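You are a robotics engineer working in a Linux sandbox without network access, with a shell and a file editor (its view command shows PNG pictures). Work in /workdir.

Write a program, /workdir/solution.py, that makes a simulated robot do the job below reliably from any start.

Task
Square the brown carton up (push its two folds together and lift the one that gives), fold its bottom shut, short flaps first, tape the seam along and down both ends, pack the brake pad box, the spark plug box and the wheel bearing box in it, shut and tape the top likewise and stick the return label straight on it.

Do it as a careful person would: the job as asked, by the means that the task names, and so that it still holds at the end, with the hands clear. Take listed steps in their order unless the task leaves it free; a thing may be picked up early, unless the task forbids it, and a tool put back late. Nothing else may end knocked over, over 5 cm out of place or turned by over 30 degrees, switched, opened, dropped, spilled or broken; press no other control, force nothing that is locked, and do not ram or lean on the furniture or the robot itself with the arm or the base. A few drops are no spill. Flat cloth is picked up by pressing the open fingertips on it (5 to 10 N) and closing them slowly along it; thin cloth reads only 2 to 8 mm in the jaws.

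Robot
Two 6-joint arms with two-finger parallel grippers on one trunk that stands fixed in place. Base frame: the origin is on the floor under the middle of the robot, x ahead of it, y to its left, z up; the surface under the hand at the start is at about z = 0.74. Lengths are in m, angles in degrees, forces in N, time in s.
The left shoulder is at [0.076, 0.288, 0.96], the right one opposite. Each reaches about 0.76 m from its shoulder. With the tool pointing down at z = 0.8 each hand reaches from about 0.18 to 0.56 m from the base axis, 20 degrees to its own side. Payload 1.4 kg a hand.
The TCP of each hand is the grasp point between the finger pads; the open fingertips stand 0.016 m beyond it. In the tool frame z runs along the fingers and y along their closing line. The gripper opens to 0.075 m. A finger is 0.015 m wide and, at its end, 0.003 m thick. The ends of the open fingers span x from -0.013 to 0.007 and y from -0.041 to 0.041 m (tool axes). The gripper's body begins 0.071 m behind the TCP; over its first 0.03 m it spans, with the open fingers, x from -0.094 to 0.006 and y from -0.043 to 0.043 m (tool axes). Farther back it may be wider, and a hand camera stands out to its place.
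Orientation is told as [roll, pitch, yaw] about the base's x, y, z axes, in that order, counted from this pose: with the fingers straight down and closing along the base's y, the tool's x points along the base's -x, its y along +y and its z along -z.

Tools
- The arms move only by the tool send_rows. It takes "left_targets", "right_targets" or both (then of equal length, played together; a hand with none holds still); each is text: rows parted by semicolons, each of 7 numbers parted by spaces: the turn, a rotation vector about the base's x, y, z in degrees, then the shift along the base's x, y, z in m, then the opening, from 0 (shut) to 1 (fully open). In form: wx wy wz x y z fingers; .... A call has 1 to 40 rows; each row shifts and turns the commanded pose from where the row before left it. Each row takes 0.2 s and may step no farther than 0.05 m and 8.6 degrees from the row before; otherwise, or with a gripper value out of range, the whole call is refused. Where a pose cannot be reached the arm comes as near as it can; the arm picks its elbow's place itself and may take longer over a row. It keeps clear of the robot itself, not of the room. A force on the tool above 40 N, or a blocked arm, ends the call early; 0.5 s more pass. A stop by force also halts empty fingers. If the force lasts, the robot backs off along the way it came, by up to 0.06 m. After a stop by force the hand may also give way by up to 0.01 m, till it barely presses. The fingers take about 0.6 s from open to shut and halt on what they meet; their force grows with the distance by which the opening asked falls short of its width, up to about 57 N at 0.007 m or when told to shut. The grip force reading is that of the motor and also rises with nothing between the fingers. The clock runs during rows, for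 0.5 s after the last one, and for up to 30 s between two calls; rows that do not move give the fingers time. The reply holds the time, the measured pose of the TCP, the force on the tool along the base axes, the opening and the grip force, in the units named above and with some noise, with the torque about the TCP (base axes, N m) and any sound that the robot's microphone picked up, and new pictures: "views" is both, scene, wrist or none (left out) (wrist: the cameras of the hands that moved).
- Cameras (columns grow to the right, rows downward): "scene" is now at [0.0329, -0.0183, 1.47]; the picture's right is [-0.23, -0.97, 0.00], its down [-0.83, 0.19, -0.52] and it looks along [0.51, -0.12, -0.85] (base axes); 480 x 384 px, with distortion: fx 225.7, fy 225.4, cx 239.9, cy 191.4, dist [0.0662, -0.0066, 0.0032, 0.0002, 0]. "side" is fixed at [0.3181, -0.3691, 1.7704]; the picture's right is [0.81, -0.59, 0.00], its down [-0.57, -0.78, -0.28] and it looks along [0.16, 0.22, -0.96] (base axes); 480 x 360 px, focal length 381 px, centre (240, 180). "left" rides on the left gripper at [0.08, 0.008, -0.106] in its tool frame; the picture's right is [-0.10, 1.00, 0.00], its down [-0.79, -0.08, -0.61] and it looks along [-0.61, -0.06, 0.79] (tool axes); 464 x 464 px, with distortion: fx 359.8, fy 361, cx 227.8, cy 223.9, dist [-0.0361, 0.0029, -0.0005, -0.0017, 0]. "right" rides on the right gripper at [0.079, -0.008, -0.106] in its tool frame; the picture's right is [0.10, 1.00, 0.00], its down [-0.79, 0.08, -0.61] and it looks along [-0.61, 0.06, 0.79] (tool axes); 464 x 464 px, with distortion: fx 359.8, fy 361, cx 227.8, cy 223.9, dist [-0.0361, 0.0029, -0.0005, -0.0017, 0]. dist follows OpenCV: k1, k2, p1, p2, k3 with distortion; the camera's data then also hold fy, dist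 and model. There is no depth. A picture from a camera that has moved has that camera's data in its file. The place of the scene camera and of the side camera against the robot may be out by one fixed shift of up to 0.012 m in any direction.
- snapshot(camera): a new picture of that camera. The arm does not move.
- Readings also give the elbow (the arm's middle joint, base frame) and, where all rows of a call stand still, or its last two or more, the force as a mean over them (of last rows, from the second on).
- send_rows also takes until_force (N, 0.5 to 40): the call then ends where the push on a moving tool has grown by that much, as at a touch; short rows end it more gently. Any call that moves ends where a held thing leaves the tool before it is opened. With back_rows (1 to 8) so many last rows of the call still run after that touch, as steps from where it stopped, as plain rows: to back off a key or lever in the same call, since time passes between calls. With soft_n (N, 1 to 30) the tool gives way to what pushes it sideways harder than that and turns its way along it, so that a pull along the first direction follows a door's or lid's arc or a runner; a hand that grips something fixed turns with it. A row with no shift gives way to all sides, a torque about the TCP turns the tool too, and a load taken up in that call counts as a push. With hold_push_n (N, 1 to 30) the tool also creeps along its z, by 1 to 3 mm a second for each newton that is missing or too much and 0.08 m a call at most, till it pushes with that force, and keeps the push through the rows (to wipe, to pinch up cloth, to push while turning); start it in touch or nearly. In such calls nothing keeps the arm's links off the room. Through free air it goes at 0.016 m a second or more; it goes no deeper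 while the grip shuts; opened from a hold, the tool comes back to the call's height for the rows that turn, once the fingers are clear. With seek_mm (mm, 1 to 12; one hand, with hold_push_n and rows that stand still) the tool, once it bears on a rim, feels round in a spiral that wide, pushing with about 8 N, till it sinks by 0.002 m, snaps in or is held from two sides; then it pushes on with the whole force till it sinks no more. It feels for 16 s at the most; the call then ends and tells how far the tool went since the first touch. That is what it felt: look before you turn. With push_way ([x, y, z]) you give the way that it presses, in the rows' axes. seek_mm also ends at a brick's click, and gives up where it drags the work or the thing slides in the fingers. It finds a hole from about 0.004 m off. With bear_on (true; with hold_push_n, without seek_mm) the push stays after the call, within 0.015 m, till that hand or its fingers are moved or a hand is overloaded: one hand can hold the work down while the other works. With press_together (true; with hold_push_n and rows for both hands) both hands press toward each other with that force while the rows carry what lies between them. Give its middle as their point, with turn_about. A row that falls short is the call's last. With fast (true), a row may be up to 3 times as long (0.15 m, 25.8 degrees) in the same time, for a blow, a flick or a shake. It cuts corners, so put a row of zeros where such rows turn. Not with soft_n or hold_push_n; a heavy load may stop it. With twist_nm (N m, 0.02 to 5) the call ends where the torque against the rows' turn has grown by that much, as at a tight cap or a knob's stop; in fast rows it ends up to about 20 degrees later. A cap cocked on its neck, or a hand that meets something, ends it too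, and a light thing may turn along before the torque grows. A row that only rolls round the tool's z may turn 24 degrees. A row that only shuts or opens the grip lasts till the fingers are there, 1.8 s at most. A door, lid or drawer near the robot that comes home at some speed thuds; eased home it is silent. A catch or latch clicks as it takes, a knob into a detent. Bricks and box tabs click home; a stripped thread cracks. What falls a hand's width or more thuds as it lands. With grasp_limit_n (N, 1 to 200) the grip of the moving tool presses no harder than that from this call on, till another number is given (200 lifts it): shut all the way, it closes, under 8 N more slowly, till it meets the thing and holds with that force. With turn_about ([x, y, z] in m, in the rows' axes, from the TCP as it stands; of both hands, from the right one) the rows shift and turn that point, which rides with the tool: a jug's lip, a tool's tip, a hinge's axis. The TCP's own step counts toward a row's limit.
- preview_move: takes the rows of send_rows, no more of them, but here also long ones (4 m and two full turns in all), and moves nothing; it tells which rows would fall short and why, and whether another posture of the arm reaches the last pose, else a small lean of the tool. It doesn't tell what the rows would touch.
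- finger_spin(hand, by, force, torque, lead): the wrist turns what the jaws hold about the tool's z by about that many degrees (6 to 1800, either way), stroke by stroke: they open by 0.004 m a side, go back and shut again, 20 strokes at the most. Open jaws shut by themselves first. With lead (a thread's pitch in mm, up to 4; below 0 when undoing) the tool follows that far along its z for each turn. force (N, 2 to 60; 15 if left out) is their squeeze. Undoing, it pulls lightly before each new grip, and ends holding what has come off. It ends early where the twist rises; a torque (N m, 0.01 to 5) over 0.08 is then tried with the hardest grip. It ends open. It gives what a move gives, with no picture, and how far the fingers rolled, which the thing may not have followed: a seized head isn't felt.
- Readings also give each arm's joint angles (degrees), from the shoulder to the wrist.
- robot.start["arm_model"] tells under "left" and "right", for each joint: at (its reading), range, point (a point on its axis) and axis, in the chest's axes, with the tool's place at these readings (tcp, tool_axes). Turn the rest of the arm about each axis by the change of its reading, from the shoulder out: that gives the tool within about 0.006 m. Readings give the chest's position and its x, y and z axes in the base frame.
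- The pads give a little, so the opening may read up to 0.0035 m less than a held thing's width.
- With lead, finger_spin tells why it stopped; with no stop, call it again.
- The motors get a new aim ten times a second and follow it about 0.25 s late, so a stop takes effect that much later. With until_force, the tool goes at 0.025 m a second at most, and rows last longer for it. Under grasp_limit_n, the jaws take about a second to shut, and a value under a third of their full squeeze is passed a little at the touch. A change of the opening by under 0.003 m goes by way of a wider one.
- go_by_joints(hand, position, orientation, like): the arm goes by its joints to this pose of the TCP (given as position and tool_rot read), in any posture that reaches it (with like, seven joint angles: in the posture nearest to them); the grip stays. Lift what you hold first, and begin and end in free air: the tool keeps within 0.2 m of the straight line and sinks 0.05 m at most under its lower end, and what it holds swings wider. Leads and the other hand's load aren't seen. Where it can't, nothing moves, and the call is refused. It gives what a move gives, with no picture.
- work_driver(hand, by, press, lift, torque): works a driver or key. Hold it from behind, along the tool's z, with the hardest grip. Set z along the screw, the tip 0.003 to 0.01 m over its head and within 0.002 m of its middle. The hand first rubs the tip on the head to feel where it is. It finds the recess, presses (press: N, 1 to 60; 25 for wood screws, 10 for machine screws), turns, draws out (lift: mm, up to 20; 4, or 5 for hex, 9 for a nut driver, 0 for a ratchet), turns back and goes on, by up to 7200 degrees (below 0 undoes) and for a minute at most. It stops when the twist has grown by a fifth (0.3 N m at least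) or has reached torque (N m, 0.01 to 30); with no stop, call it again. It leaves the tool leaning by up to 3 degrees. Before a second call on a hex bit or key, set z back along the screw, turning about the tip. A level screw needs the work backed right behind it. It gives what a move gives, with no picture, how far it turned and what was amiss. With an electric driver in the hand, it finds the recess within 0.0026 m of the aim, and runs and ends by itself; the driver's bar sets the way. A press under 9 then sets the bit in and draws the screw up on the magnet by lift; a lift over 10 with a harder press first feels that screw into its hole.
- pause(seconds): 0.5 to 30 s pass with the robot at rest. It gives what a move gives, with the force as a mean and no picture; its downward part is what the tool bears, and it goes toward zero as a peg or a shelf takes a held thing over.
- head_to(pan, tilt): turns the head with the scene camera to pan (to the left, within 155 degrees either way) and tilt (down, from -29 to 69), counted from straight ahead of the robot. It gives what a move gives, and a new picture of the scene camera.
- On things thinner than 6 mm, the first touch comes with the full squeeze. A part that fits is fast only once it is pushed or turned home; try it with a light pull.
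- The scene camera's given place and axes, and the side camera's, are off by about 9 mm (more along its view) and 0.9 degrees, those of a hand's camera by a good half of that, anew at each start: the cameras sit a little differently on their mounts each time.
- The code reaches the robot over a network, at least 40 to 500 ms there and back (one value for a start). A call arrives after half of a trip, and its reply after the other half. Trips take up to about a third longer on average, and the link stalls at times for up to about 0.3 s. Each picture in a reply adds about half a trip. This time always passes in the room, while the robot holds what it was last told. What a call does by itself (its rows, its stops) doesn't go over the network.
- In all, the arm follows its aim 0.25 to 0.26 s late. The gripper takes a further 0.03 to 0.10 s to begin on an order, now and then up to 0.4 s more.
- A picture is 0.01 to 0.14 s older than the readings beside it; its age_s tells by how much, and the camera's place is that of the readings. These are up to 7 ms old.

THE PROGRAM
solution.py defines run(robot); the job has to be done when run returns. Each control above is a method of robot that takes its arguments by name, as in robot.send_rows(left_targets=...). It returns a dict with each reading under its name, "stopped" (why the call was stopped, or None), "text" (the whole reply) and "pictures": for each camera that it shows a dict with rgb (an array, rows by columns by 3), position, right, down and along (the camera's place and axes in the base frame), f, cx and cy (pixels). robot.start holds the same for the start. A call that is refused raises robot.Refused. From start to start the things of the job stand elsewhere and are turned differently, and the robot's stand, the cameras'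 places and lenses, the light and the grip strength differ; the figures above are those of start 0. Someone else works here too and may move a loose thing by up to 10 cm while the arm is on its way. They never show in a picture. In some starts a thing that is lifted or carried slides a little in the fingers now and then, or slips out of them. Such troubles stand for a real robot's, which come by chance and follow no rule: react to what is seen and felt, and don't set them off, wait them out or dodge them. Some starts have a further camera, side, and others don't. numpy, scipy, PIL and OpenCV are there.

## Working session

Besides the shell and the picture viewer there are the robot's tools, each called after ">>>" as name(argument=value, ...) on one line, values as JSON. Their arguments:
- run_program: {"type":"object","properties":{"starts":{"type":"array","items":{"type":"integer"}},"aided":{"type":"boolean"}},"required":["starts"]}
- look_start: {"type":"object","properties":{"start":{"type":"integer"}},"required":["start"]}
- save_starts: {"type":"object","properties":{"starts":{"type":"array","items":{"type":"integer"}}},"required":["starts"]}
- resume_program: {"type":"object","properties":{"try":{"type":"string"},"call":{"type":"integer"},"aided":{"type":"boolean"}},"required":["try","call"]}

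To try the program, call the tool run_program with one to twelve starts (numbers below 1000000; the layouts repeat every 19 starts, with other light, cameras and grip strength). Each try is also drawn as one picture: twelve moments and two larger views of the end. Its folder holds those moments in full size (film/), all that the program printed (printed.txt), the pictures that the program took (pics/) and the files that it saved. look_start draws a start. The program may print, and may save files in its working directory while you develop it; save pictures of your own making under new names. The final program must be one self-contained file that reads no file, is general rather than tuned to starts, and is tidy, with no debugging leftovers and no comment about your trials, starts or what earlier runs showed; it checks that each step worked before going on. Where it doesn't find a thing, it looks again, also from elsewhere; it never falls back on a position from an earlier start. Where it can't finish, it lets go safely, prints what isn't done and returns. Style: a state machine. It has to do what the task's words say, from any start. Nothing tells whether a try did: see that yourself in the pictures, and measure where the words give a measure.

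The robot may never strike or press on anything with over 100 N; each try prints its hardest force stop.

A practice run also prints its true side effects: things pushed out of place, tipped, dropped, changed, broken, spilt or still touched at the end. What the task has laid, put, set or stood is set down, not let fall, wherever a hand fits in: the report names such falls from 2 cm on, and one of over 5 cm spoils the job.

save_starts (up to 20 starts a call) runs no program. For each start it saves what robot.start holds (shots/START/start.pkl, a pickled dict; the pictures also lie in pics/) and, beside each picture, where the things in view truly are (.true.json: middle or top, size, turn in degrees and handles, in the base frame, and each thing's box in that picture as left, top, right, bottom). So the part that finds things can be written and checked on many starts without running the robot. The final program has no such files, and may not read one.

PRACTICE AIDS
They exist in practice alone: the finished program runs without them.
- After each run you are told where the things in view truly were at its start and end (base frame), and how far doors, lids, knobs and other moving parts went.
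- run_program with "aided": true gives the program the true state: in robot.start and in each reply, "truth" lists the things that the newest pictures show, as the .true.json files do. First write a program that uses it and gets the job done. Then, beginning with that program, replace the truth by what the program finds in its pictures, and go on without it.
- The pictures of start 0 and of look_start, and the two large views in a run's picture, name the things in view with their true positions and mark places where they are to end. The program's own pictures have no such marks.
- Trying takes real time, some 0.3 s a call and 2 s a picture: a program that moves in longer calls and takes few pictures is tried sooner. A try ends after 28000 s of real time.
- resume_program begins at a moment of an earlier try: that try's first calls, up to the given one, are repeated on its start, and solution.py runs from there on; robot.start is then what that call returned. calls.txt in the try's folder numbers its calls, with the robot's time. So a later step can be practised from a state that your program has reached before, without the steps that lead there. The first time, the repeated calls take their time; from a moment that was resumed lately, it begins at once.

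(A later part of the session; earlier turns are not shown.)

View /workdir/v/a.png

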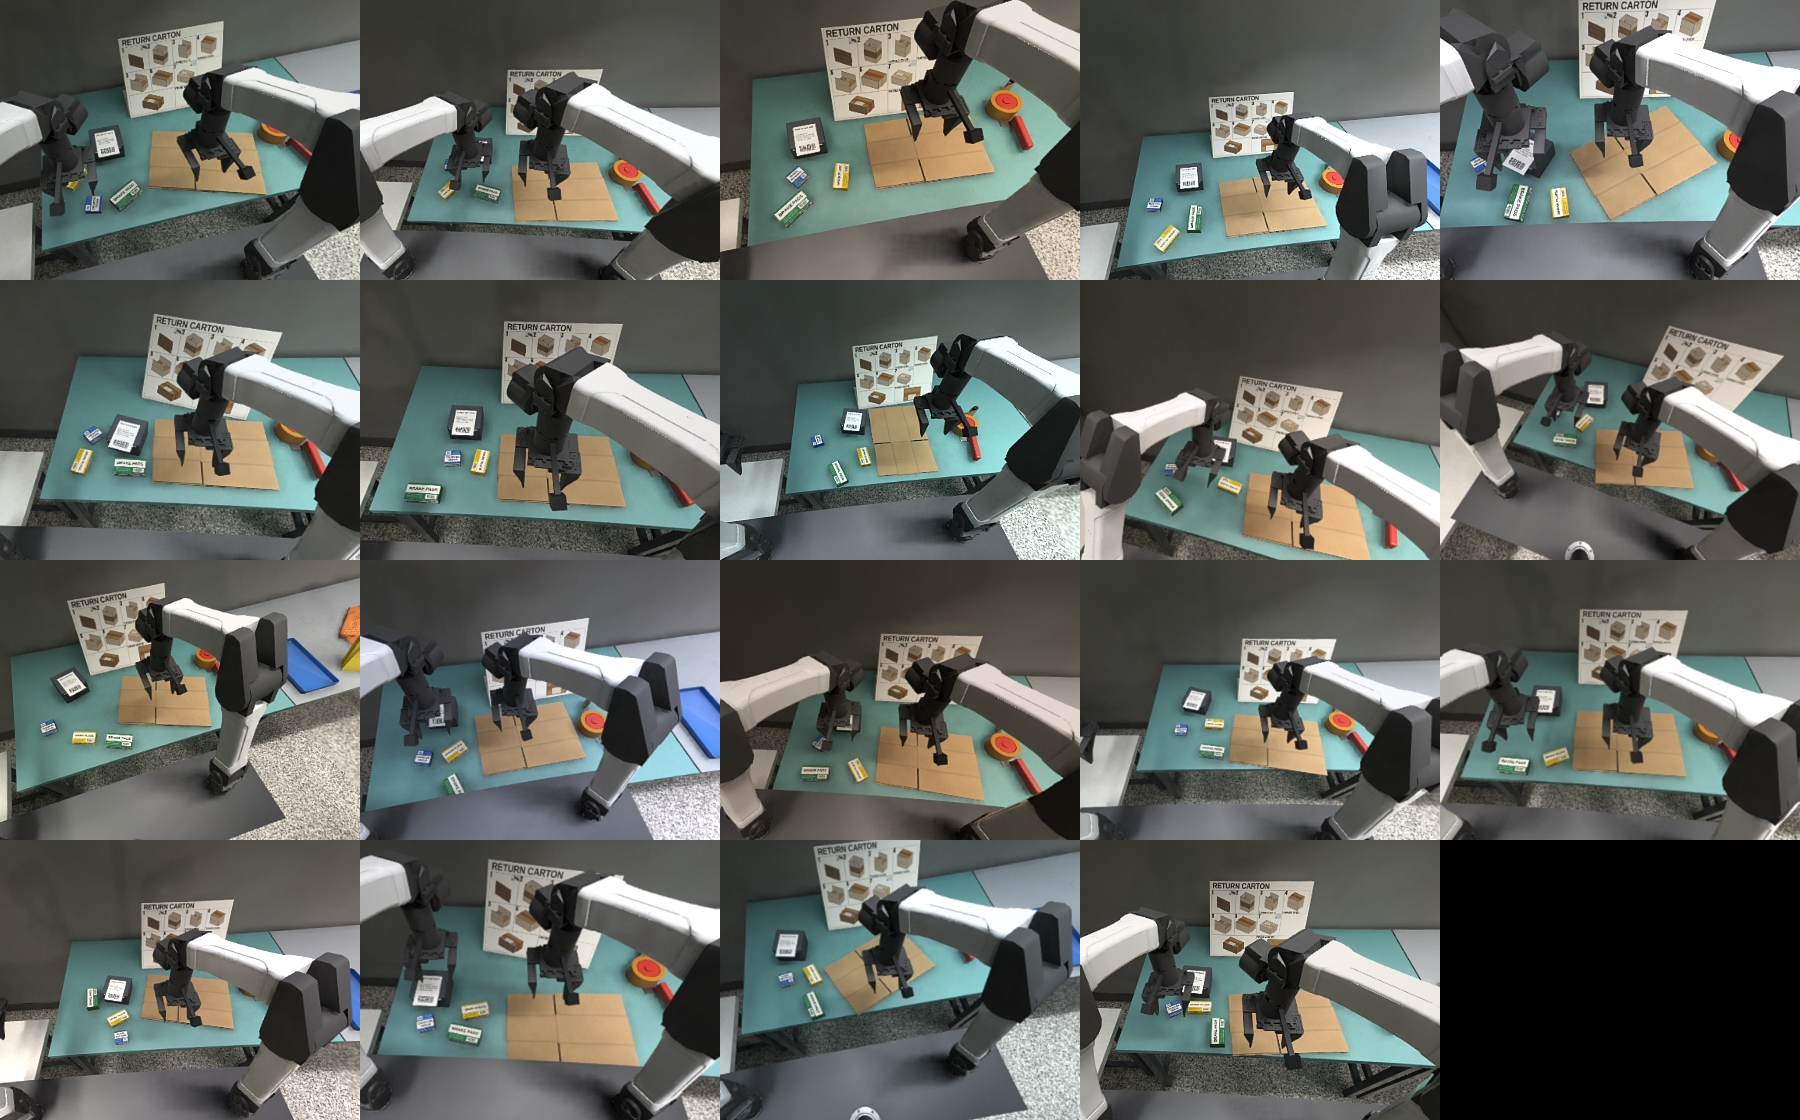

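View /workdir/v/b.png

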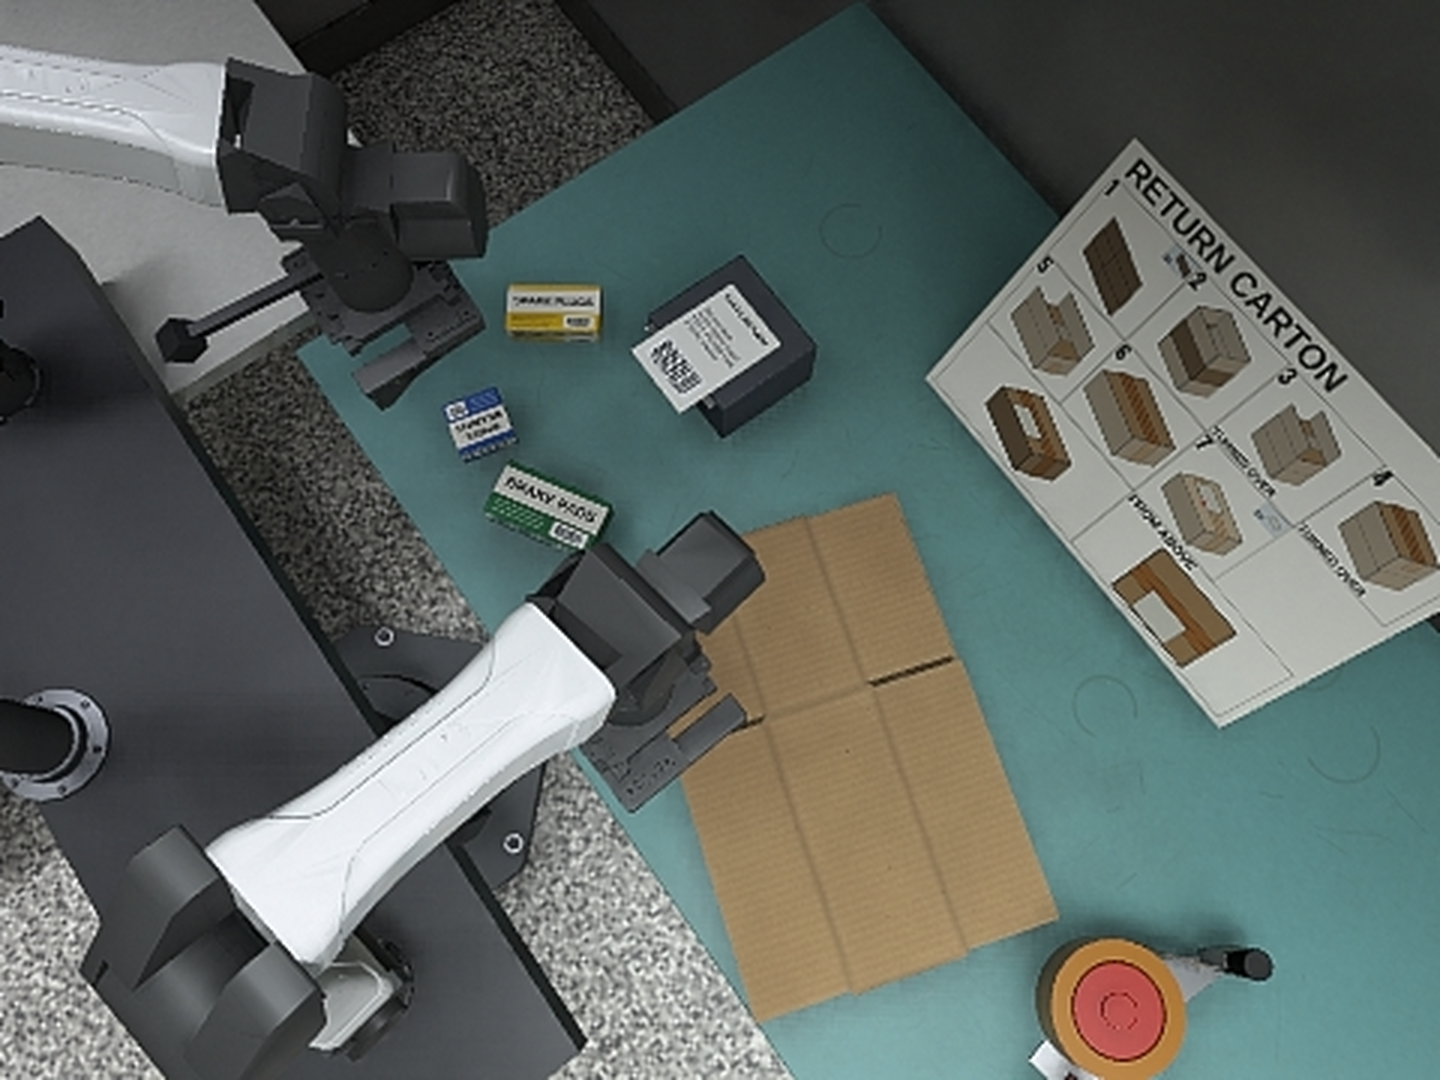

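View /workdir/v/c.png

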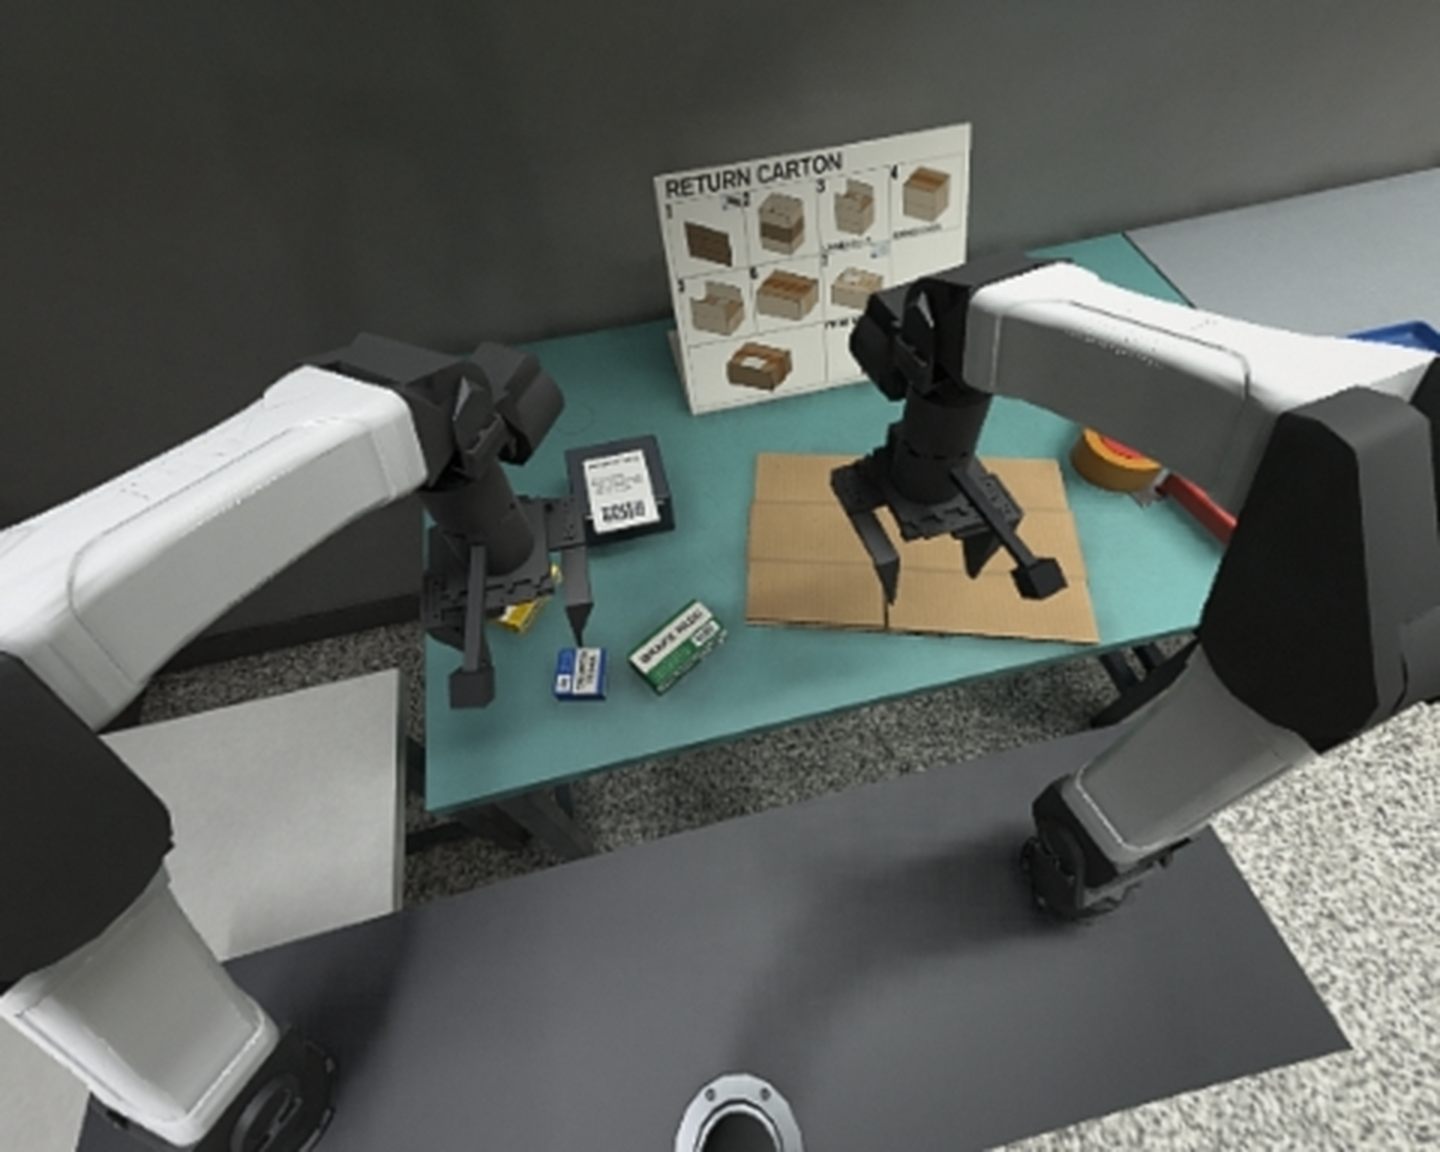

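```bash
cd /workdir; python3 -c "
import json,glob,pickle
for i in range(19):
    T={}
    for f in glob.glob(f'shots/{i}/pics/*.true.json'):
        for t in json.load(open(f))['things']: T[t['name']]=t
    d=pickle.load(open(f'shots/{i}/start.pkl','rb'))
    print('==',i,list(d['pictures']),d['left_position'],d['right_position'],d['chest position'],d['head pan, tilt'], d['pictures']['scene']['position'],d['pictures']['scene']['f'], d['arm_model']['right']['point'][0])
    for n,t in T.items():
        if 'moves' in t: continue
        print('   ',n,t.get('centre',t.get('top')),t['size'],t['yaw'],t.get('foot_top_z'), {k:v for k,v in t.items() if k not in ('name','centre','top','size','yaw','foot_top_z','box','tilt')})
"
```

```text
== 0 ['scene', 'right', 'left', 'side'] [0.3228, 0.0873, 0.956] [0.2975, -0.2618, 0.9546] [0.0, 0.0001, 0.9599] [-13.1, 58.7] [ 0.0329 -0.0183  1.47  ] 225.7 [0.06, -0.3, -0.0409]
    brown carton [0.495, -0.277, 0.742] [0.24, 0.101, 0.004] -108.0 [0.74, 0.743] {}
    brake pad box [0.385, -0.037, 0.757] [0.105, 0.054, 0.034] -60.0 [0.74, 0.774] {}
    brown carton inside [0.453, -0.263, 0.828] [0.228, 0.158] -108.0 None {}
    spark plug box [0.503, 0.131, 0.753] [0.09, 0.048, 0.026] -38.0 [0.74, 0.766] {}
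    wheel bearing box [0.38, 0.076, 0.752] [0.054, 0.054, 0.024] 166.0 [0.74, 0.764] {}
    return label [0.585, -0.01, 0.815] [0.076, 0.114, 0.0] -90.0 [0.814, 0.816] {}
    label feeder [0.611, -0.01, 0.777] [0.12, 0.118, 0.075] -90.0 [0.74, 0.815] {}
== 1 ['scene', 'right', 'left', 'side'] [0.3106, 0.1167, 0.9567] [0.2637, -0.0804, 1.0218] [-0.0001, -0.0001, 0.9599] [3.2, 58.8] [0.0347 0.0045 1.4697] 174.3 [0.06, -0.3, -0.0409]
    brown carton [0.377, -0.145, 0.742] [0.24, 0.101, 0.004] -86.0 [0.74, 0.743] {}
    brake pad box [0.348, 0.084, 0.757] [0.105, 0.054, 0.034] -105.0 [0.74, 0.774] {}
    brown carton inside [0.332, -0.148, 0.828] [0.228, 0.158] -86.0 None {}
    spark plug box [0.363, 0.253, 0.753] [0.09, 0.048, 0.026] 142.0 [0.74, 0.766] {}
    wheel bearing box [0.492, 0.275, 0.752] [0.054, 0.054, 0.024] -176.0 [0.74, 0.764] {}
    return label [0.535, 0.14, 0.815] [0.076, 0.114, 0.0] -90.0 [0.814, 0.816] {}
    label feeder [0.561, 0.14, 0.777] [0.12, 0.118, 0.075] -90.0 [0.74, 0.815] {}
== 2 ['scene', 'right', 'left', 'side'] [0.2902, 0.4157, 0.9881] [0.3168, -0.2354, 0.9996] [-0.0002, 0.0001, 0.96] [-11.2, 63.8] [ 0.0257 -0.0142  1.4631] 228.0 [0.06, -0.3, -0.0409]
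    brown carton [0.428, -0.23, 0.742] [0.24, 0.101, 0.004] -92.0 [0.74, 0.743] {}
    brake pad box [0.274, 0.161, 0.757] [0.105, 0.054, 0.034] -53.0 [0.74, 0.774] {}
    brown carton inside [0.383, -0.228, 0.828] [0.228, 0.158] -92.0 None {}
    spark plug box [0.357, -0.002, 0.753] [0.09, 0.048, 0.026] -14.0 [0.74, 0.766] {}
    wheel bearing box [0.382, 0.144, 0.752] [0.054, 0.054, 0.024] -52.0 [0.74, 0.764] {}
    return label [0.487, 0.093, 0.815] [0.076, 0.114, 0.0] -87.0 [0.814, 0.816] {}
    leaflet [0.69, -0.224, 0.873] [0.42, 0.193, 0.265] -92.0 [0.74, 1.005] {}
    label feeder [0.513, 0.095, 0.777] [0.12, 0.118, 0.075] -87.0 [0.74, 0.815] {}
== 3 ['scene', 'right', 'left', 'side'] [0.3554, 0.4763, 0.9552] [0.3742, -0.2654, 0.9541] [0.0001, 0.0, 0.96] [-8.3, 50.0] [ 0.0459 -0.0134  1.483 ] 193.4 [0.06, -0.3, -0.0409]
    brown carton [0.46, -0.21, 0.742] [0.24, 0.101, 0.004] -90.0 [0.74, 0.743] {}
    brake pad box [0.412, 0.026, 0.757] [0.105, 0.054, 0.034] -8.0 [0.74, 0.774] {}
    brown carton inside [0.415, -0.21, 0.828] [0.228, 0.158] -90.0 None {}
    spark plug box [0.346, 0.133, 0.753] [0.09, 0.048, 0.026] 139.0 [0.74, 0.766] {}
    wheel bearing box [0.501, 0.193, 0.752] [0.054, 0.054, 0.024] 81.0 [0.74, 0.764] {}
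    return label [0.585, 0.04, 0.815] [0.076, 0.114, 0.0] -90.0 [0.814, 0.816] {}
    red tape gun [0.484, -0.631, 0.769] [0.307, 0.125, 0.058] 10.0 [0.74, 0.798] {'handles': [[0.395, -0.664, 0.769]]}
    label feeder [0.611, 0.04, 0.777] [0.12, 0.118, 0.075] -90.0 [0.74, 0.815] {}
== 4 ['scene', 'right', 'left', 'side'] [0.2498, 0.1048, 1.019] [0.3095, -0.1188, 0.9545] [0.0001, 0.0001, 0.9598] [-1.1, 64.7] [ 2.5600e-02 -1.4000e-03  1.4619e+00] 239.5 [0.06, -0.3, -0.0409]
    brown carton [0.366, -0.155, 0.742] [0.24, 0.101, 0.004] -63.0 [0.74, 0.743] {}
    brake pad box [0.253, 0.168, 0.757] [0.105, 0.054, 0.034] 168.0 [0.74, 0.774] {}
    brown carton inside [0.327, -0.175, 0.828] [0.228, 0.158] -63.0 None {}
    spark plug box [0.25, 0.041, 0.753] [0.09, 0.048, 0.026] 7.0 [0.74, 0.766] {}
    wheel bearing box [0.393, 0.299, 0.752] [0.054, 0.054, 0.024] -56.0 [0.74, 0.764] {}
    return label [0.388, 0.151, 0.815] [0.076, 0.114, 0.0] -119.0 [0.814, 0.816] {}
    label feeder [0.411, 0.138, 0.777] [0.12, 0.118, 0.075] -119.0 [0.74, 0.815] {}
== 5 ['scene', 'right', 'left', 'side'] [0.327, 0.5198, 0.9543] [0.3121, -0.1159, 0.954] [0.0, 0.0, 0.96] [3.3, 60.3] [0.0324 0.0046 1.4676] 232.5 [0.06, -0.3, -0.0409]
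    brown carton [0.475, -0.131, 0.742] [0.24, 0.101, 0.004] -92.0 [0.74, 0.743] {}
    brake pad box [0.388, 0.066, 0.757] [0.105, 0.054, 0.034] -92.0 [0.74, 0.774] {}
    brown carton inside [0.43, -0.13, 0.828] [0.228, 0.158] -92.0 None {}
    spark plug box [0.406, 0.234, 0.753] [0.09, 0.048, 0.026] 169.0 [0.74, 0.766] {}
    wheel bearing box [0.521, 0.213, 0.752] [0.054, 0.054, 0.024] 134.0 [0.74, 0.764] {}
    return label [0.48, 0.088, 0.815] [0.076, 0.114, 0.0] -105.0 [0.814, 0.816] {}
    label feeder [0.505, 0.081, 0.777] [0.12, 0.118, 0.075] -105.0 [0.74, 0.815] {}
== 6 ['scene', 'right', 'left', 'side'] [0.3221, 0.5307, 0.9561] [0.2554, -0.0892, 1.0202] [-0.0001, 0.0001, 0.96] [2.4, 56.5] [0.0381 0.0036 1.4732] 235.7 [0.06, -0.3, -0.0409]
    brown carton [0.46, -0.11, 0.742] [0.24, 0.101, 0.004] -90.0 [0.74, 0.743] {}
    brake pad box [0.331, 0.242, 0.757] [0.105, 0.054, 0.034] -91.0 [0.74, 0.774] {}
    brown carton inside [0.415, -0.11, 0.828] [0.228, 0.158] -90.0 None {}
    spark plug box [0.457, 0.072, 0.753] [0.09, 0.048, 0.026] 173.0 [0.74, 0.766] {}
    wheel bearing box [0.469, 0.172, 0.752] [0.054, 0.054, 0.024] 96.0 [0.74, 0.764] {}
    return label [0.585, 0.14, 0.815] [0.076, 0.114, 0.0] -90.0 [0.814, 0.816] {}
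== 7 ['scene', 'right', 'left', 'side'] [0.2923, 0.4107, 0.9517] [0.3347, -0.2682, 1.0056] [0.0001, 0.0001, 0.9601] [-5.6, 59.5] [ 0.0334 -0.0078  1.4688] 171.3 [0.06, -0.3, -0.0409]
    brown carton [0.422, -0.237, 0.742] [0.24, 0.101, 0.004] -1.0 [0.74, 0.743] {}
    brake pad box [0.333, 0.076, 0.757] [0.105, 0.054, 0.034] -160.0 [0.74, 0.774] {}
    brown carton inside [0.421, -0.282, 0.828] [0.228, 0.158] -1.0 None {}
    spark plug box [0.406, -0.046, 0.753] [0.09, 0.048, 0.026] -172.0 [0.74, 0.766] {}
    wheel bearing box [0.523, 0.172, 0.752] [0.054, 0.054, 0.024] -165.0 [0.74, 0.764] {}
    return label [0.578, -0.013, 0.815] [0.076, 0.114, 0.0] -103.0 [0.814, 0.816] {}
    red tape gun [0.484, -0.561, 0.769] [0.307, 0.125, 0.058] -15.0 [0.74, 0.798] {'handles': [[0.389, -0.554, 0.769]]}
    label feeder [0.603, -0.019, 0.777] [0.12, 0.118, 0.075] -103.0 [0.74, 0.815] {}
== 8 ['scene', 'right', 'left', 'side'] [0.3561, 0.1679, 0.956] [0.3149, -0.103, 0.9536] [0.0001, -0.0, 0.9601] [15.9, 49.4] [0.0442 0.0256 1.4842] 212.0 [0.06, -0.3, -0.0409]
    brown carton [0.458, -0.1, 0.742] [0.24, 0.101, 0.004] -86.0 [0.74, 0.743] {}
    brake pad box [0.36, 0.302, 0.757] [0.105, 0.054, 0.034] 61.0 [0.74, 0.774] {}
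    brown carton inside [0.414, -0.104, 0.828] [0.228, 0.158] -86.0 None {}
    spark plug box [0.486, 0.095, 0.753] [0.09, 0.048, 0.026] 81.0 [0.74, 0.766] {}
    wheel bearing box [0.501, 0.352, 0.752] [0.054, 0.054, 0.024] -76.0 [0.74, 0.764] {}
    return label [0.609, 0.167, 0.815] [0.076, 0.114, 0.0] -84.0 [0.814, 0.816] {}
    label feeder [0.635, 0.17, 0.777] [0.12, 0.118, 0.075] -84.0 [0.74, 0.815] {}
== 9 ['scene', 'right', 'left', 'side'] [0.3399, 0.2004, 0.9535] [0.2685, -0.049, 0.9543] [0.0001, -0.0002, 0.9599] [21.4, 65.7] [0.0192 0.0256 1.4608] 170.7 [0.06, -0.3, -0.0409]
    brown carton [0.381, -0.05, 0.742] [0.24, 0.101, 0.004] -73.0 [0.74, 0.743] {}
    brake pad box [0.359, 0.217, 0.757] [0.105, 0.054, 0.034] 103.0 [0.74, 0.774] {}
    brown carton inside [0.339, -0.063, 0.828] [0.228, 0.158] -73.0 None {}
    spark plug box [0.482, 0.168, 0.753] [0.09, 0.048, 0.026] -20.0 [0.74, 0.766] {}
    wheel bearing box [0.496, 0.33, 0.752] [0.054, 0.054, 0.024] 87.0 [0.74, 0.764] {}
    return label [0.624, 0.158, 0.815] [0.076, 0.114, 0.0] -75.0 [0.814, 0.816] {}
    label feeder [0.649, 0.165, 0.777] [0.12, 0.118, 0.075] -75.0 [0.74, 0.815] {}
== 10 ['scene', 'right', 'left', 'side'] [0.2846, 0.4267, 0.985] [0.3775, -0.2247, 0.9545] [-0.0, 0.0002, 0.9601] [-18.3, 62.3] [ 0.0256 -0.0237  1.4649] 188.5 [0.06, -0.3, -0.0409]
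    brown carton [0.519, -0.22, 0.742] [0.24, 0.101, 0.004] -111.0 [0.74, 0.743] {}
    brake pad box [0.341, -0.048, 0.757] [0.105, 0.054, 0.034] -113.0 [0.74, 0.774] {}
    brown carton inside [0.477, -0.204, 0.828] [0.228, 0.158] -111.0 None {}
    spark plug box [0.401, 0.084, 0.753] [0.09, 0.048, 0.026] -110.0 [0.74, 0.766] {}
    wheel bearing box [0.496, 0.215, 0.752] [0.054, 0.054, 0.024] 98.0 [0.74, 0.764] {}
    return label [0.646, 0.079, 0.815] [0.076, 0.114, 0.0] -70.0 [0.814, 0.816] {}
== 11 ['scene', 'right', 'left', 'side'] [0.3122, 0.1088, 0.9842] [0.3101, -0.1183, 0.9542] [0.0001, -0.0, 0.9599] [-9.4, 61.2] [ 0.0302 -0.0126  1.4665] 196.0 [0.06, -0.3, -0.0409]
    brown carton [0.372, -0.117, 0.742] [0.24, 0.101, 0.004] -89.0 [0.74, 0.743] {}
    brake pad box [0.197, 0.098, 0.757] [0.105, 0.054, 0.034] -157.0 [0.74, 0.774] {}
    brown carton inside [0.328, -0.117, 0.828] [0.228, 0.158] -89.0 None {}
    spark plug box [0.346, 0.095, 0.753] [0.09, 0.048, 0.026] -60.0 [0.74, 0.766] {}
    wheel bearing box [0.341, 0.212, 0.752] [0.054, 0.054, 0.024] 74.0 [0.74, 0.764] {}
    return label [0.494, 0.134, 0.815] [0.076, 0.114, 0.0] -94.0 [0.814, 0.816] {}
    label feeder [0.519, 0.132, 0.777] [0.12, 0.118, 0.075] -94.0 [0.74, 0.815] {}
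    leaflet [0.646, -0.281, 0.873] [0.42, 0.193, 0.265] -88.0 [0.74, 1.005] {}
== 12 ['scene', 'right', 'left', 'side'] [0.319, 0.0915, 0.9563] [0.2948, -0.1547, 0.9843] [-0.0001, 0.0, 0.9601] [4.3, 59.9] [0.033  0.006  1.4682] 180.6 [0.06, -0.3, -0.0409]
    brown carton [0.358, -0.171, 0.742] [0.24, 0.101, 0.004] -95.0 [0.74, 0.743] {}
    brake pad box [0.252, 0.195, 0.757] [0.105, 0.054, 0.034] -88.0 [0.74, 0.774] {}
    brown carton inside [0.314, -0.168, 0.828] [0.228, 0.158] -95.0 None {}
    spark plug box [0.276, 0.029, 0.753] [0.09, 0.048, 0.026] 32.0 [0.74, 0.766] {}
    wheel bearing box [0.387, 0.202, 0.752] [0.054, 0.054, 0.024] 152.0 [0.74, 0.764] {}
    return label [0.485, 0.09, 0.815] [0.076, 0.114, 0.0] -90.0 [0.814, 0.816] {}
    label feeder [0.511, 0.09, 0.777] [0.12, 0.118, 0.075] -90.0 [0.74, 0.815] {}
== 13 ['scene', 'right', 'left', 'side'] [0.2788, 0.4412, 0.9515] [0.3445, -0.1894, 0.9544] [-0.0001, -0.0, 0.9601] [-0.8, 57.0] [ 3.7500e-02 -1.2000e-03  1.4724e+00] 178.5 [0.06, -0.3, -0.0409]
    brown carton [0.474, -0.173, 0.742] [0.24, 0.101, 0.004] -99.0 [0.74, 0.743] {}
    brake pad box [0.399, 0.035, 0.757] [0.105, 0.054, 0.034] -98.0 [0.74, 0.774] {}
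    brown carton inside [0.429, -0.166, 0.828] [0.228, 0.158] -99.0 None {}
    spark plug box [0.55, 0.027, 0.753] [0.09, 0.048, 0.026] 85.0 [0.74, 0.766] {}
    wheel bearing box [0.519, 0.185, 0.752] [0.054, 0.054, 0.024] 89.0 [0.74, 0.764] {}
    return label [0.656, 0.124, 0.815] [0.076, 0.114, 0.0] -106.0 [0.814, 0.816] {}
    yellow filter element [0.07, 0.775, 0.769] [0.044, 0.044, 0.058] 0.0 [0.74, 0.798] {}
== 14 ['scene', 'right', 'left', 'side'] [0.3353, 0.2081, 0.9534] [0.3189, -0.0956, 0.9553] [-0.0001, 0.0001, 0.96] [3.8, 58.4] [0.0352 0.0054 1.4703] 208.7 [0.06, -0.3, -0.0409]
    brown carton [0.46, -0.06, 0.742] [0.24, 0.101, 0.004] -90.0 [0.74, 0.743] {}
    brake pad box [0.321, 0.267, 0.757] [0.105, 0.054, 0.034] -93.0 [0.74, 0.774] {}
    brown carton inside [0.415, -0.06, 0.828] [0.228, 0.158] -90.0 None {}
    spark plug box [0.365, 0.119, 0.753] [0.09, 0.048, 0.026] -65.0 [0.74, 0.766] {}
    wheel bearing box [0.545, 0.323, 0.752] [0.054, 0.054, 0.024] 61.0 [0.74, 0.764] {}
    return label [0.585, 0.19, 0.815] [0.076, 0.114, 0.0] -90.0 [0.814, 0.816] {}
    label feeder [0.611, 0.19, 0.777] [0.12, 0.118, 0.075] -90.0 [0.74, 0.815] {}
== 15 ['scene', 'right', 'left', 'side'] [0.2771, 0.4412, 0.9519] [0.3039, -0.1357, 0.9542] [0.0001, 0.0001, 0.9599] [-3.2, 59.7] [ 0.0333 -0.0044  1.4685] 178.9 [0.06, -0.3, -0.0409]
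    brown carton [0.536, -0.175, 0.742] [0.24, 0.101, 0.004] -102.0 [0.74, 0.743] {}
    brake pad box [0.536, 0.193, 0.757] [0.105, 0.054, 0.034] 5.0 [0.74, 0.774] {}
    brown carton inside [0.492, -0.166, 0.828] [0.228, 0.158] -102.0 None {}
    spark plug box [0.423, 0.07, 0.753] [0.09, 0.048, 0.026] -63.0 [0.74, 0.766] {}
    wheel bearing box [0.332, 0.056, 0.752] [0.054, 0.054, 0.024] -83.0 [0.74, 0.764] {}
    return label [0.539, 0.075, 0.815] [0.076, 0.114, 0.0] -103.0 [0.814, 0.816] {}
    label feeder [0.565, 0.07, 0.777] [0.12, 0.118, 0.075] -103.0 [0.74, 0.815] {}
== 16 ['scene', 'right', 'left', 'side'] [0.3493, 0.1809, 0.9541] [0.3118, -0.1116, 0.9547] [-0.0, -0.0, 0.9601] [2.7, 64.8] [0.0255 0.0034 1.4618] 218.0 [0.06, -0.3, -0.0409]
    brown carton [0.298, -0.129, 0.742] [0.24, 0.101, 0.004] -89.0 [0.74, 0.743] {}
    brake pad box [0.262, 0.127, 0.757] [0.105, 0.054, 0.034] -100.0 [0.74, 0.774] {}
    brown carton inside [0.254, -0.13, 0.828] [0.228, 0.158] -89.0 None {}
    spark plug box [0.351, 0.101, 0.753] [0.09, 0.048, 0.026] -76.0 [0.74, 0.766] {}
    wheel bearing box [0.3, 0.265, 0.752] [0.054, 0.054, 0.024] 106.0 [0.74, 0.764] {}
    return label [0.392, 0.258, 0.815] [0.076, 0.114, 0.0] -91.0 [0.814, 0.816] {}
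    label feeder [0.418, 0.257, 0.777] [0.12, 0.118, 0.075] -91.0 [0.74, 0.815] {}
    leaflet [0.687, -0.126, 0.873] [0.42, 0.193, 0.265] -100.0 [0.74, 1.005] {}
== 17 ['scene', 'right', 'left', 'side'] [0.2581, 0.4679, 0.9846] [0.3037, -0.1366, 0.9539] [-0.0001, 0.0, 0.9599] [-10.3, 66.3] [ 0.0219 -0.0124  1.46  ] 201.2 [0.06, -0.3, -0.0409]
    brown carton [0.488, -0.094, 0.742] [0.24, 0.101, 0.004] -66.0 [0.74, 0.743] {}
    brake pad box [0.383, 0.123, 0.757] [0.105, 0.054, 0.034] -165.0 [0.74, 0.774] {}
    brown carton inside [0.447, -0.112, 0.828] [0.228, 0.158] -66.0 None {}
    spark plug box [0.53, 0.113, 0.753] [0.09, 0.048, 0.026] -162.0 [0.74, 0.766] {}
    wheel bearing box [0.53, 0.222, 0.752] [0.054, 0.054, 0.024] -80.0 [0.74, 0.764] {}
    return label [0.655, 0.195, 0.815] [0.076, 0.114, 0.0] -102.0 [0.814, 0.816] {}
== 18 ['scene', 'right', 'left', 'side'] [0.3569, 0.1657, 0.9545] [0.2551, -0.0918, 0.9984] [0.0, 0.0, 0.96] [2.4, 56.7] [0.0378 0.0036 1.4728] 219.0 [0.06, -0.3, -0.0409]
    brown carton [0.463, -0.12, 0.742] [0.24, 0.101, 0.004] -85.0 [0.74, 0.743] {}
    brake pad box [0.399, 0.042, 0.757] [0.105, 0.054, 0.034] 2.0 [0.74, 0.774] {}
    brown carton inside [0.418, -0.124, 0.828] [0.228, 0.158] -85.0 None {}
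    spark plug box [0.508, 0.119, 0.753] [0.09, 0.048, 0.026] -89.0 [0.74, 0.766] {}
    wheel bearing box [0.5, 0.222, 0.752] [0.054, 0.054, 0.024] 119.0 [0.74, 0.764] {}
    return label [0.592, 0.144, 0.815] [0.076, 0.114, 0.0] -93.0 [0.814, 0.816] {}
    label feeder [0.618, 0.142, 0.777] [0.12, 0.118, 0.075] -93.0 [0.74, 0.815] {}
```

```bash
cd /workdir; python3 -c "
from PIL import Image
import numpy as np
ims=[Image.open(f'shots/{i}/pics/000_side.png') for i in range(1,13)]
W=Image.new('RGB',(480*4,360*3))
for i,m in enumerate(ims): W.paste(m,((i%4)*480,(i//4)*360))
W.save('v/a.png')
"; cat shots/7/pics/000_scene.true.json | python3 -m json.tool --compact; grep -l "tape" shots/*/pics/*.true.json
```

```text
{"time_s":0.0,"things":[{"name":"brown carton","centre":[0.422,-0.237,0.742],"size":[0.24,0.101,0.004],"yaw":-1.0,"tilt":0,"foot_top_z":[0.74,0.743]},{"name":"brake pad box","centre":[0.333,0.076,0.757],"size":[0.105,0.054,0.034],"yaw":-160.0,"tilt":0,"foot_top_z":[0.74,0.774],"box":[207,200,229,228]},{"name":"brown carton inside","top":[0.421,-0.282,0.828],"size":[0.228,0.158],"yaw":-1.0},{"name":"spark plug box","centre":[0.406,-0.046,0.753],"size":[0.09,0.048,0.026],"yaw":-172.0,"tilt":0,"foot_top_z":[0.74,0.766],"box":[236,187,251,207]},{"name":"wheel bearing box","centre":[0.523,0.172,0.752],"size":[0.054,0.054,0.024],"yaw":-165.0,"tilt":0,"foot_top_z":[0.74,0.764],"box":[191,174,204,188]},{"name":"return label","centre":[0.578,-0.013,0.815],"size":[0.076,0.114,0.0],"yaw":-103.0,"tilt":0,"foot_top_z":[0.814,0.816],"box":[223,152,242,171]},{"name":"brown carton left wall","centre":[0.387,-0.236,0.749],"moves":"turns","axis":[-0.02,-1.0,0.0],"pivot":[0.472,-0.238,0.75],"now":2.0,"shut_open":[90.0,0.0],"box":[271,181,299,215]},{"name":"brown carton left bottom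 flap","centre":[0.385,-0.326,0.749],"handles":[[0.411,-0.362,0.75]],"moves":"turns","axis":[1.0,-0.02,0.03],"pivot":[0.386,-0.283,0.749],"now":0.0,"shut_open":[90.0,0.0],"box":[291,180,318,213]},{"name":"brown carton front bottom flap","centre":[0.42,-0.331,0.742],"handles":[[0.38,-0.365,0.742]],"moves":"turns","axis":[-1.0,0.02,0.0],"pivot":[0.421,-0.288,0.742],"now":0.0,"shut_open":[90.0,0.0],"box":[291,179,319,213]},{"name":"brown carton left top flap","centre":[0.389,-0.147,0.749],"handles":[[0.389,-0.112,0.749]],"moves":"turns","axis":[-1.0,0.02,-0.03],"pivot":[0.388,-0.19,0.749],"now":0.0,"shut_open":[90.0,0.0],"box":[254,183,278,216]},{"name":"brown carton front top flap","centre":[0.424,-0.143,0.742],"handles":[[0.425,-0.109,0.742]],"moves":"turns","axis":[1.0,-0.02,0.0],"pivot":[0.423,-0.187,0.742],"now":0.0,"shut_open":[90.0,0.0],"box":[251,174,277,216]},{"name":"brown carton back wall","centre":[0.592,-0.241,0.752],"moves":"turns","axis":[-0.02,-1.0,0.0],"pivot":[0.712,-0.244,0.75],"now":178.0,"shut_open":[90.0,0.0],"box":[263,146,291,183]},{"name":"brown carton back bottom flap","centre":[0.59,-0.335,0.752],"handles":[[0.628,-0.371,0.752]],"moves":"turns","axis":[1.0,-0.02,0.0],"pivot":[0.59,-0.292,0.752],"now":0.0,"shut_open":[90.0,0.0],"box":[282,145,309,181]},{"name":"brown carton back top flap","centre":[0.594,-0.147,0.752],"handles":[[0.595,-0.112,0.752]],"moves":"turns","axis":[-1.0,0.02,0.0],"pivot":[0.593,-0.19,0.752],"now":0.0,"shut_open":[90.0,0.0],"box":[248,148,270,184]},{"name":"red tape gun","centre":[0.484,-0.561,0.769],"size":[0.307,0.125,0.058],"yaw":-15.0,"tilt":0,"foot_top_z":[0.74,0.798],"handles":[[0.389,-0.554,0.769]],"box":[331,146,362,201]},{"name":"label feeder","centre":[0.603,-0.019,0.777],"size":[0.12,0.118,0.075],"yaw":-103.0,"tilt":0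,"foot_top_z":[0.74,0.815],"box":[220,148,247,175]}]}
shots/3/pics/000_left.true.json
shots/3/pics/000_right.true.json
shots/3/pics/000_scene.true.json
shots/3/pics/000_side.true.json
shots/7/pics/000_left.true.json
shots/7/pics/000_right.true.json
shots/7/pics/000_scene.true.json
shots/7/pics/000_side.true.json
```

View /workdir/v/a.png

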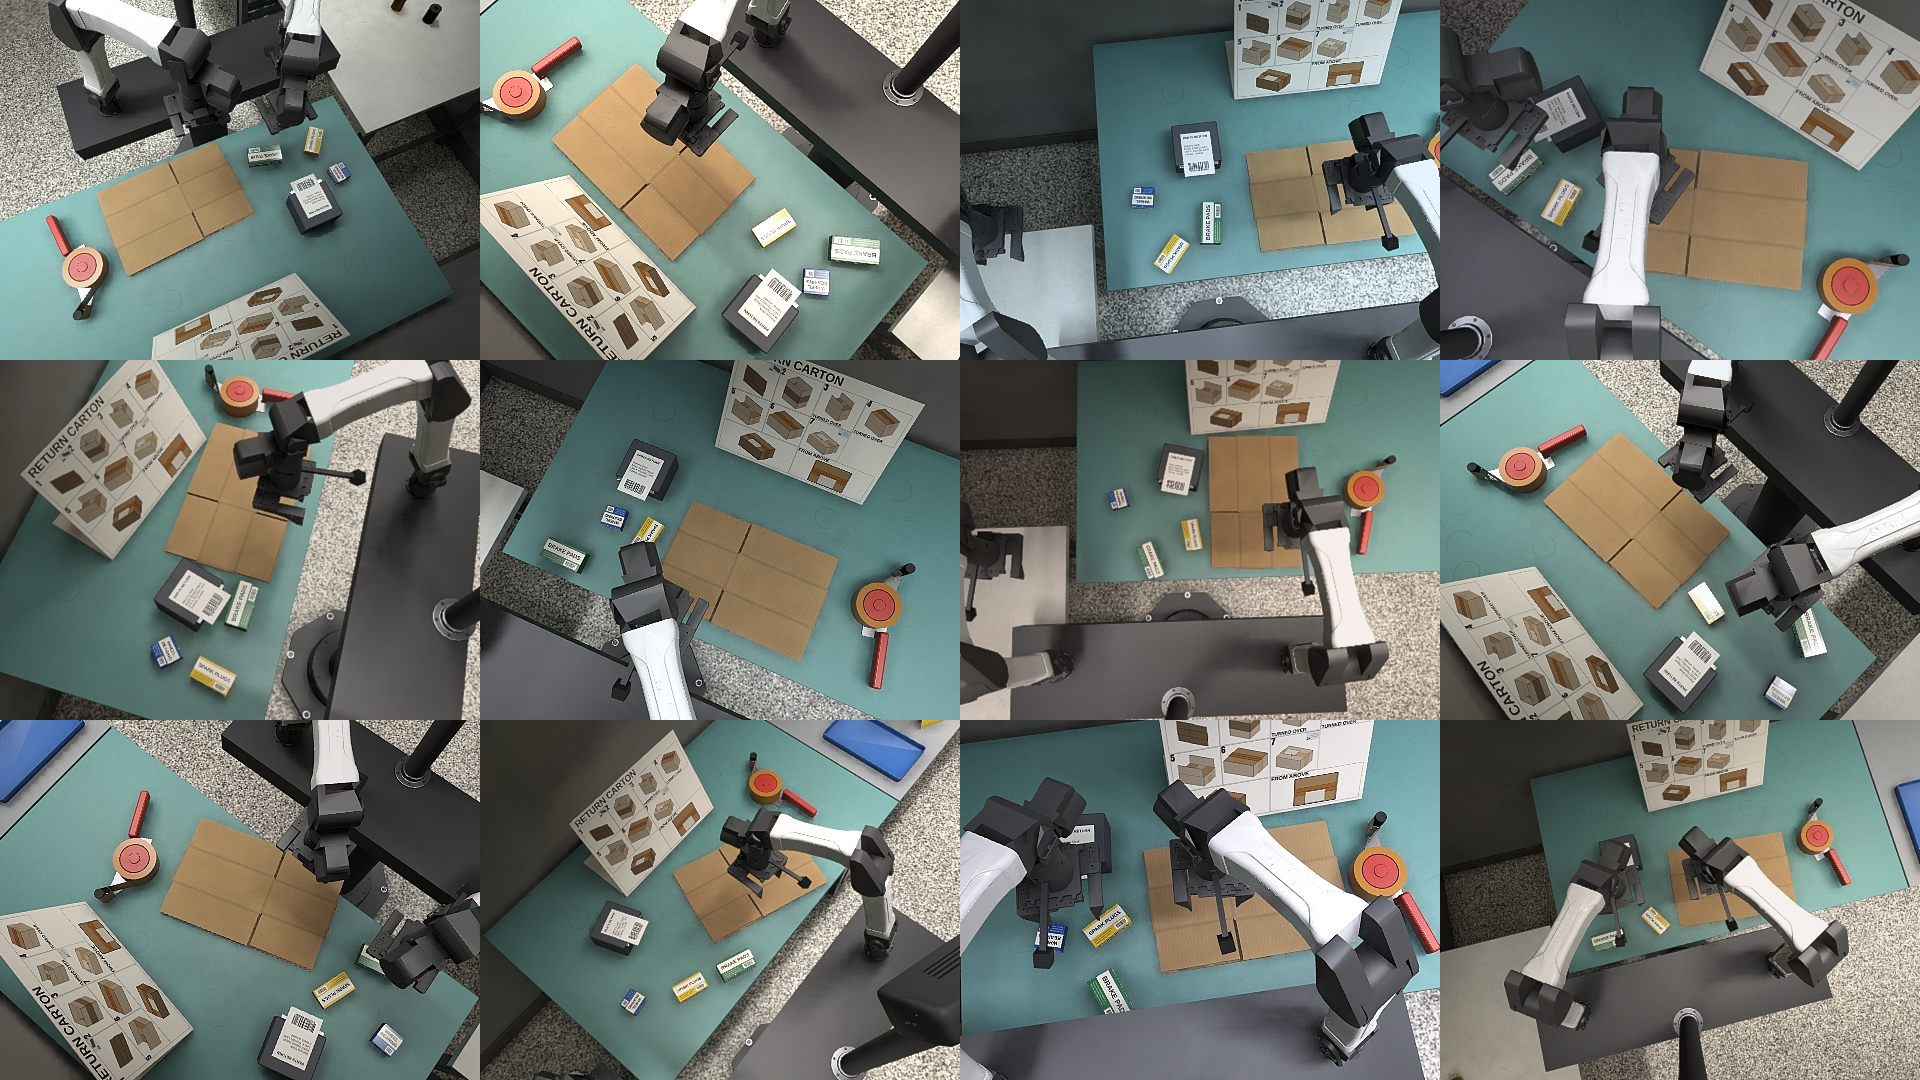

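```bash
mkdir -p /workdir/dev; cd /workdir; cat > dev/kin.py <<'EOF'
import numpy as np, cv2, math
from scipy.spatial.transform import Rotation as Rot
R0=np.diag([-1.,1.,-1.])
def rpy2R(r): return Rot.from_euler('xyz',r,degrees=True).as_matrix()@R0
def R2rpy(R): return Rot.from_matrix(R@R0).as_euler('xyz',degrees=True)
def rv(v): return Rot.from_rotvec(np.radians(v)).as_matrix()
def unit(v): v=np.asarray(v,float); return v/np.linalg.norm(v)
def frame(z,x=None,y=None):
    z=unit(z)
    if x is not None:
        x=np.asarray(x,float); x=unit(x-z*(x@z)); y=np.cross(z,x)
    else:
        y=np.asarray(y,float); y=unit(y-z*(y@z)); x=np.cross(y,z)
    return np.column_stack([x,y,z])
def axrot(a,t):
    K=np.array([[0,-a[2],a[1]],[a[2],0,-a[0]],[-a[1],a[0],0]])
    return np.eye(3)+math.sin(t)*K+(1-math.cos(t))*K@K
class Kin:
    def __init__(s,m,chest=(0,0,0.96)):
        i=[0,1,3,4,5,6]
        s.at=np.array(m['at'])[i]; s.rng=np.array(m['range'])[i]
        s.pt=np.array(m['point'])[i]+chest; s.ax=np.array([unit(a) for a in np.array(m['axis'])[i]])
        s.tcp=np.array(m['tcp'])+chest
        u,_,vt=np.linalg.svd(np.array(m['tool_axes']).T); s.R=u@vt
    def fk(s,q,full=False):
        R=np.eye(3); t=np.zeros(3); P=[];A=[]
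        for k in range(6):
            P.append(R@s.pt[k]+t); A.append(R@s.ax[k])
            Q=axrot(s.ax[k],math.radians(q[k]-s.at[k]))
            t=t+R@(s.pt[k]-Q@s.pt[k]); R=R@Q
        p=R@s.tcp+t
        if full: return p,R@s.R,np.array(P),np.array(A)
        return p,R@s.R
    def ik(s,p,R,q0,it=60):
        q=np.array(q0,float)
        for _ in range(it):
            pp,RR,P,A=s.fk(q,True)
            e=np.r_[p-pp,0.2*Rot.from_matrix(R@RR.T).as_rotvec()]
            if e@e<1e-9: break
            J=np.vstack([np.cross(A,pp-P).T,0.2*A.T])
            dq=np.degrees(np.linalg.solve(J.T@J+1e-4*np.eye(6),J.T@e))
            dq*=min(1,25/np.abs(dq).max())
            q=np.clip(q+dq,s.rng[:,0],s.rng[:,1])
        return q,np.linalg.norm(e[:3]),np.degrees(np.linalg.norm(e[3:])/0.2)
EOF
python3 -c "
import sys; sys.path.insert(0,'dev')
from kin import *
import pickle
np.set_printoptions(precision=4,suppress=True)
d=pickle.load(open('shots/0/start.pkl','rb'))
for h in ['left','right']:
    k=Kin(d['arm_model'][h]); print(k.R, rpy2R(d[h+'_tool_rot']))
    p,R,P,A=k.fk([0,0,90,0,90,0],True); print(p,R,P,A,sep='\n')
    p,R,P,A=k.fk([0,0,90,90,90,0],True); print(p,R,P,A,sep='\n')
"

```

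```text
[[-0.9998  0.0144  0.012 ]
 [ 0.0145  0.9999  0.0068]
 [-0.0119  0.0069 -0.9999]] [[-0.9998  0.0139  0.0123]
 [ 0.014   0.9999  0.0068]
 [-0.0122  0.007  -0.9999]]
[0.5653 0.3    1.2399]
[[-0.0002  0.      1.    ]
 [-0.0001  1.     -0.    ]
 [-1.     -0.0001 -0.0002]]
[[0.06   0.3    0.9191]
 [0.0799 0.3    0.96  ]
 [0.08   0.3    1.224 ]
 [0.325  0.3    1.284 ]
 [0.399  0.3    1.3235]
 [0.4343 0.3    1.284 ]]
[[ 0.      0.     -1.    ]
 [ 0.0001  1.      0.    ]
 [ 0.0001  1.      0.    ]
 [ 0.0001  1.      0.    ]
 [ 0.0001 -0.      1.    ]
 [-1.     -0.      0.0002]]
[0.281  0.3    1.0437]
[[-1.      0.     -0.0002]
 [ 0.      1.      0.    ]
 [ 0.0002  0.     -1.    ]]
[[0.06   0.3    0.9191]
 [0.0799 0.3    0.96  ]
 [0.08   0.3    1.224 ]
 [0.325  0.3    1.284 ]
 [0.3646 0.3    1.21  ]
 [0.325  0.3    1.1747]]
[[ 0.      0.     -1.    ]
 [ 0.0001  1.      0.    ]
 [ 0.0001  1.      0.    ]
 [ 0.0001  1.      0.    ]
 [ 1.     -0.0001 -0.0001]
 [ 0.0002 -0.0001  1.    ]]
[[-1.     -0.0064  0.001 ]
 [-0.0064  0.9999 -0.0113]
 [-0.0009 -0.0113 -0.9999]] [[-1.     -0.007   0.0018]
 [-0.007   0.9999 -0.0105]
 [-0.0017 -0.0105 -0.9999]]
[ 0.5653 -0.3     1.24  ]
[[ 0.0001  0.      1.    ]
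 [-0.      1.     -0.    ]
 [-1.     -0.      0.0001]]
[[ 0.06   -0.3     0.9191]
 [ 0.08   -0.2999  0.96  ]
 [ 0.08   -0.2999  1.224 ]
 [ 0.3251 -0.3     1.284 ]
 [ 0.399  -0.3     1.3234]
 [ 0.4344 -0.3     1.284 ]]
[[ 0.      0.      1.    ]
 [ 0.0001  1.      0.    ]
 [ 0.0001  1.     -0.    ]
 [ 0.0001  1.     -0.    ]
 [ 0.0001 -0.     -1.    ]
 [ 1.     -0.      0.0001]]
[ 0.2811 -0.3     1.0437]
[[-1.      0.0001  0.0001]
 [ 0.0001  1.      0.    ]
 [-0.0001  0.     -1.    ]]
[[ 0.06   -0.3     0.9191]
 [ 0.08   -0.2999  0.96  ]
 [ 0.08   -0.2999  1.224 ]
 [ 0.3251 -0.3     1.284 ]
 [ 0.3645 -0.3     1.21  ]
 [ 0.3251 -0.3     1.1747]]
[[ 0.      0.      1.    ]
 [ 0.0001  1.      0.    ]
 [ 0.0001  1.     -0.    ]
 [ 0.0001  1.     -0.    ]
 [-1.      0.0001 -0.0001]
 [ 0.0001  0.     -1.    ]]
```

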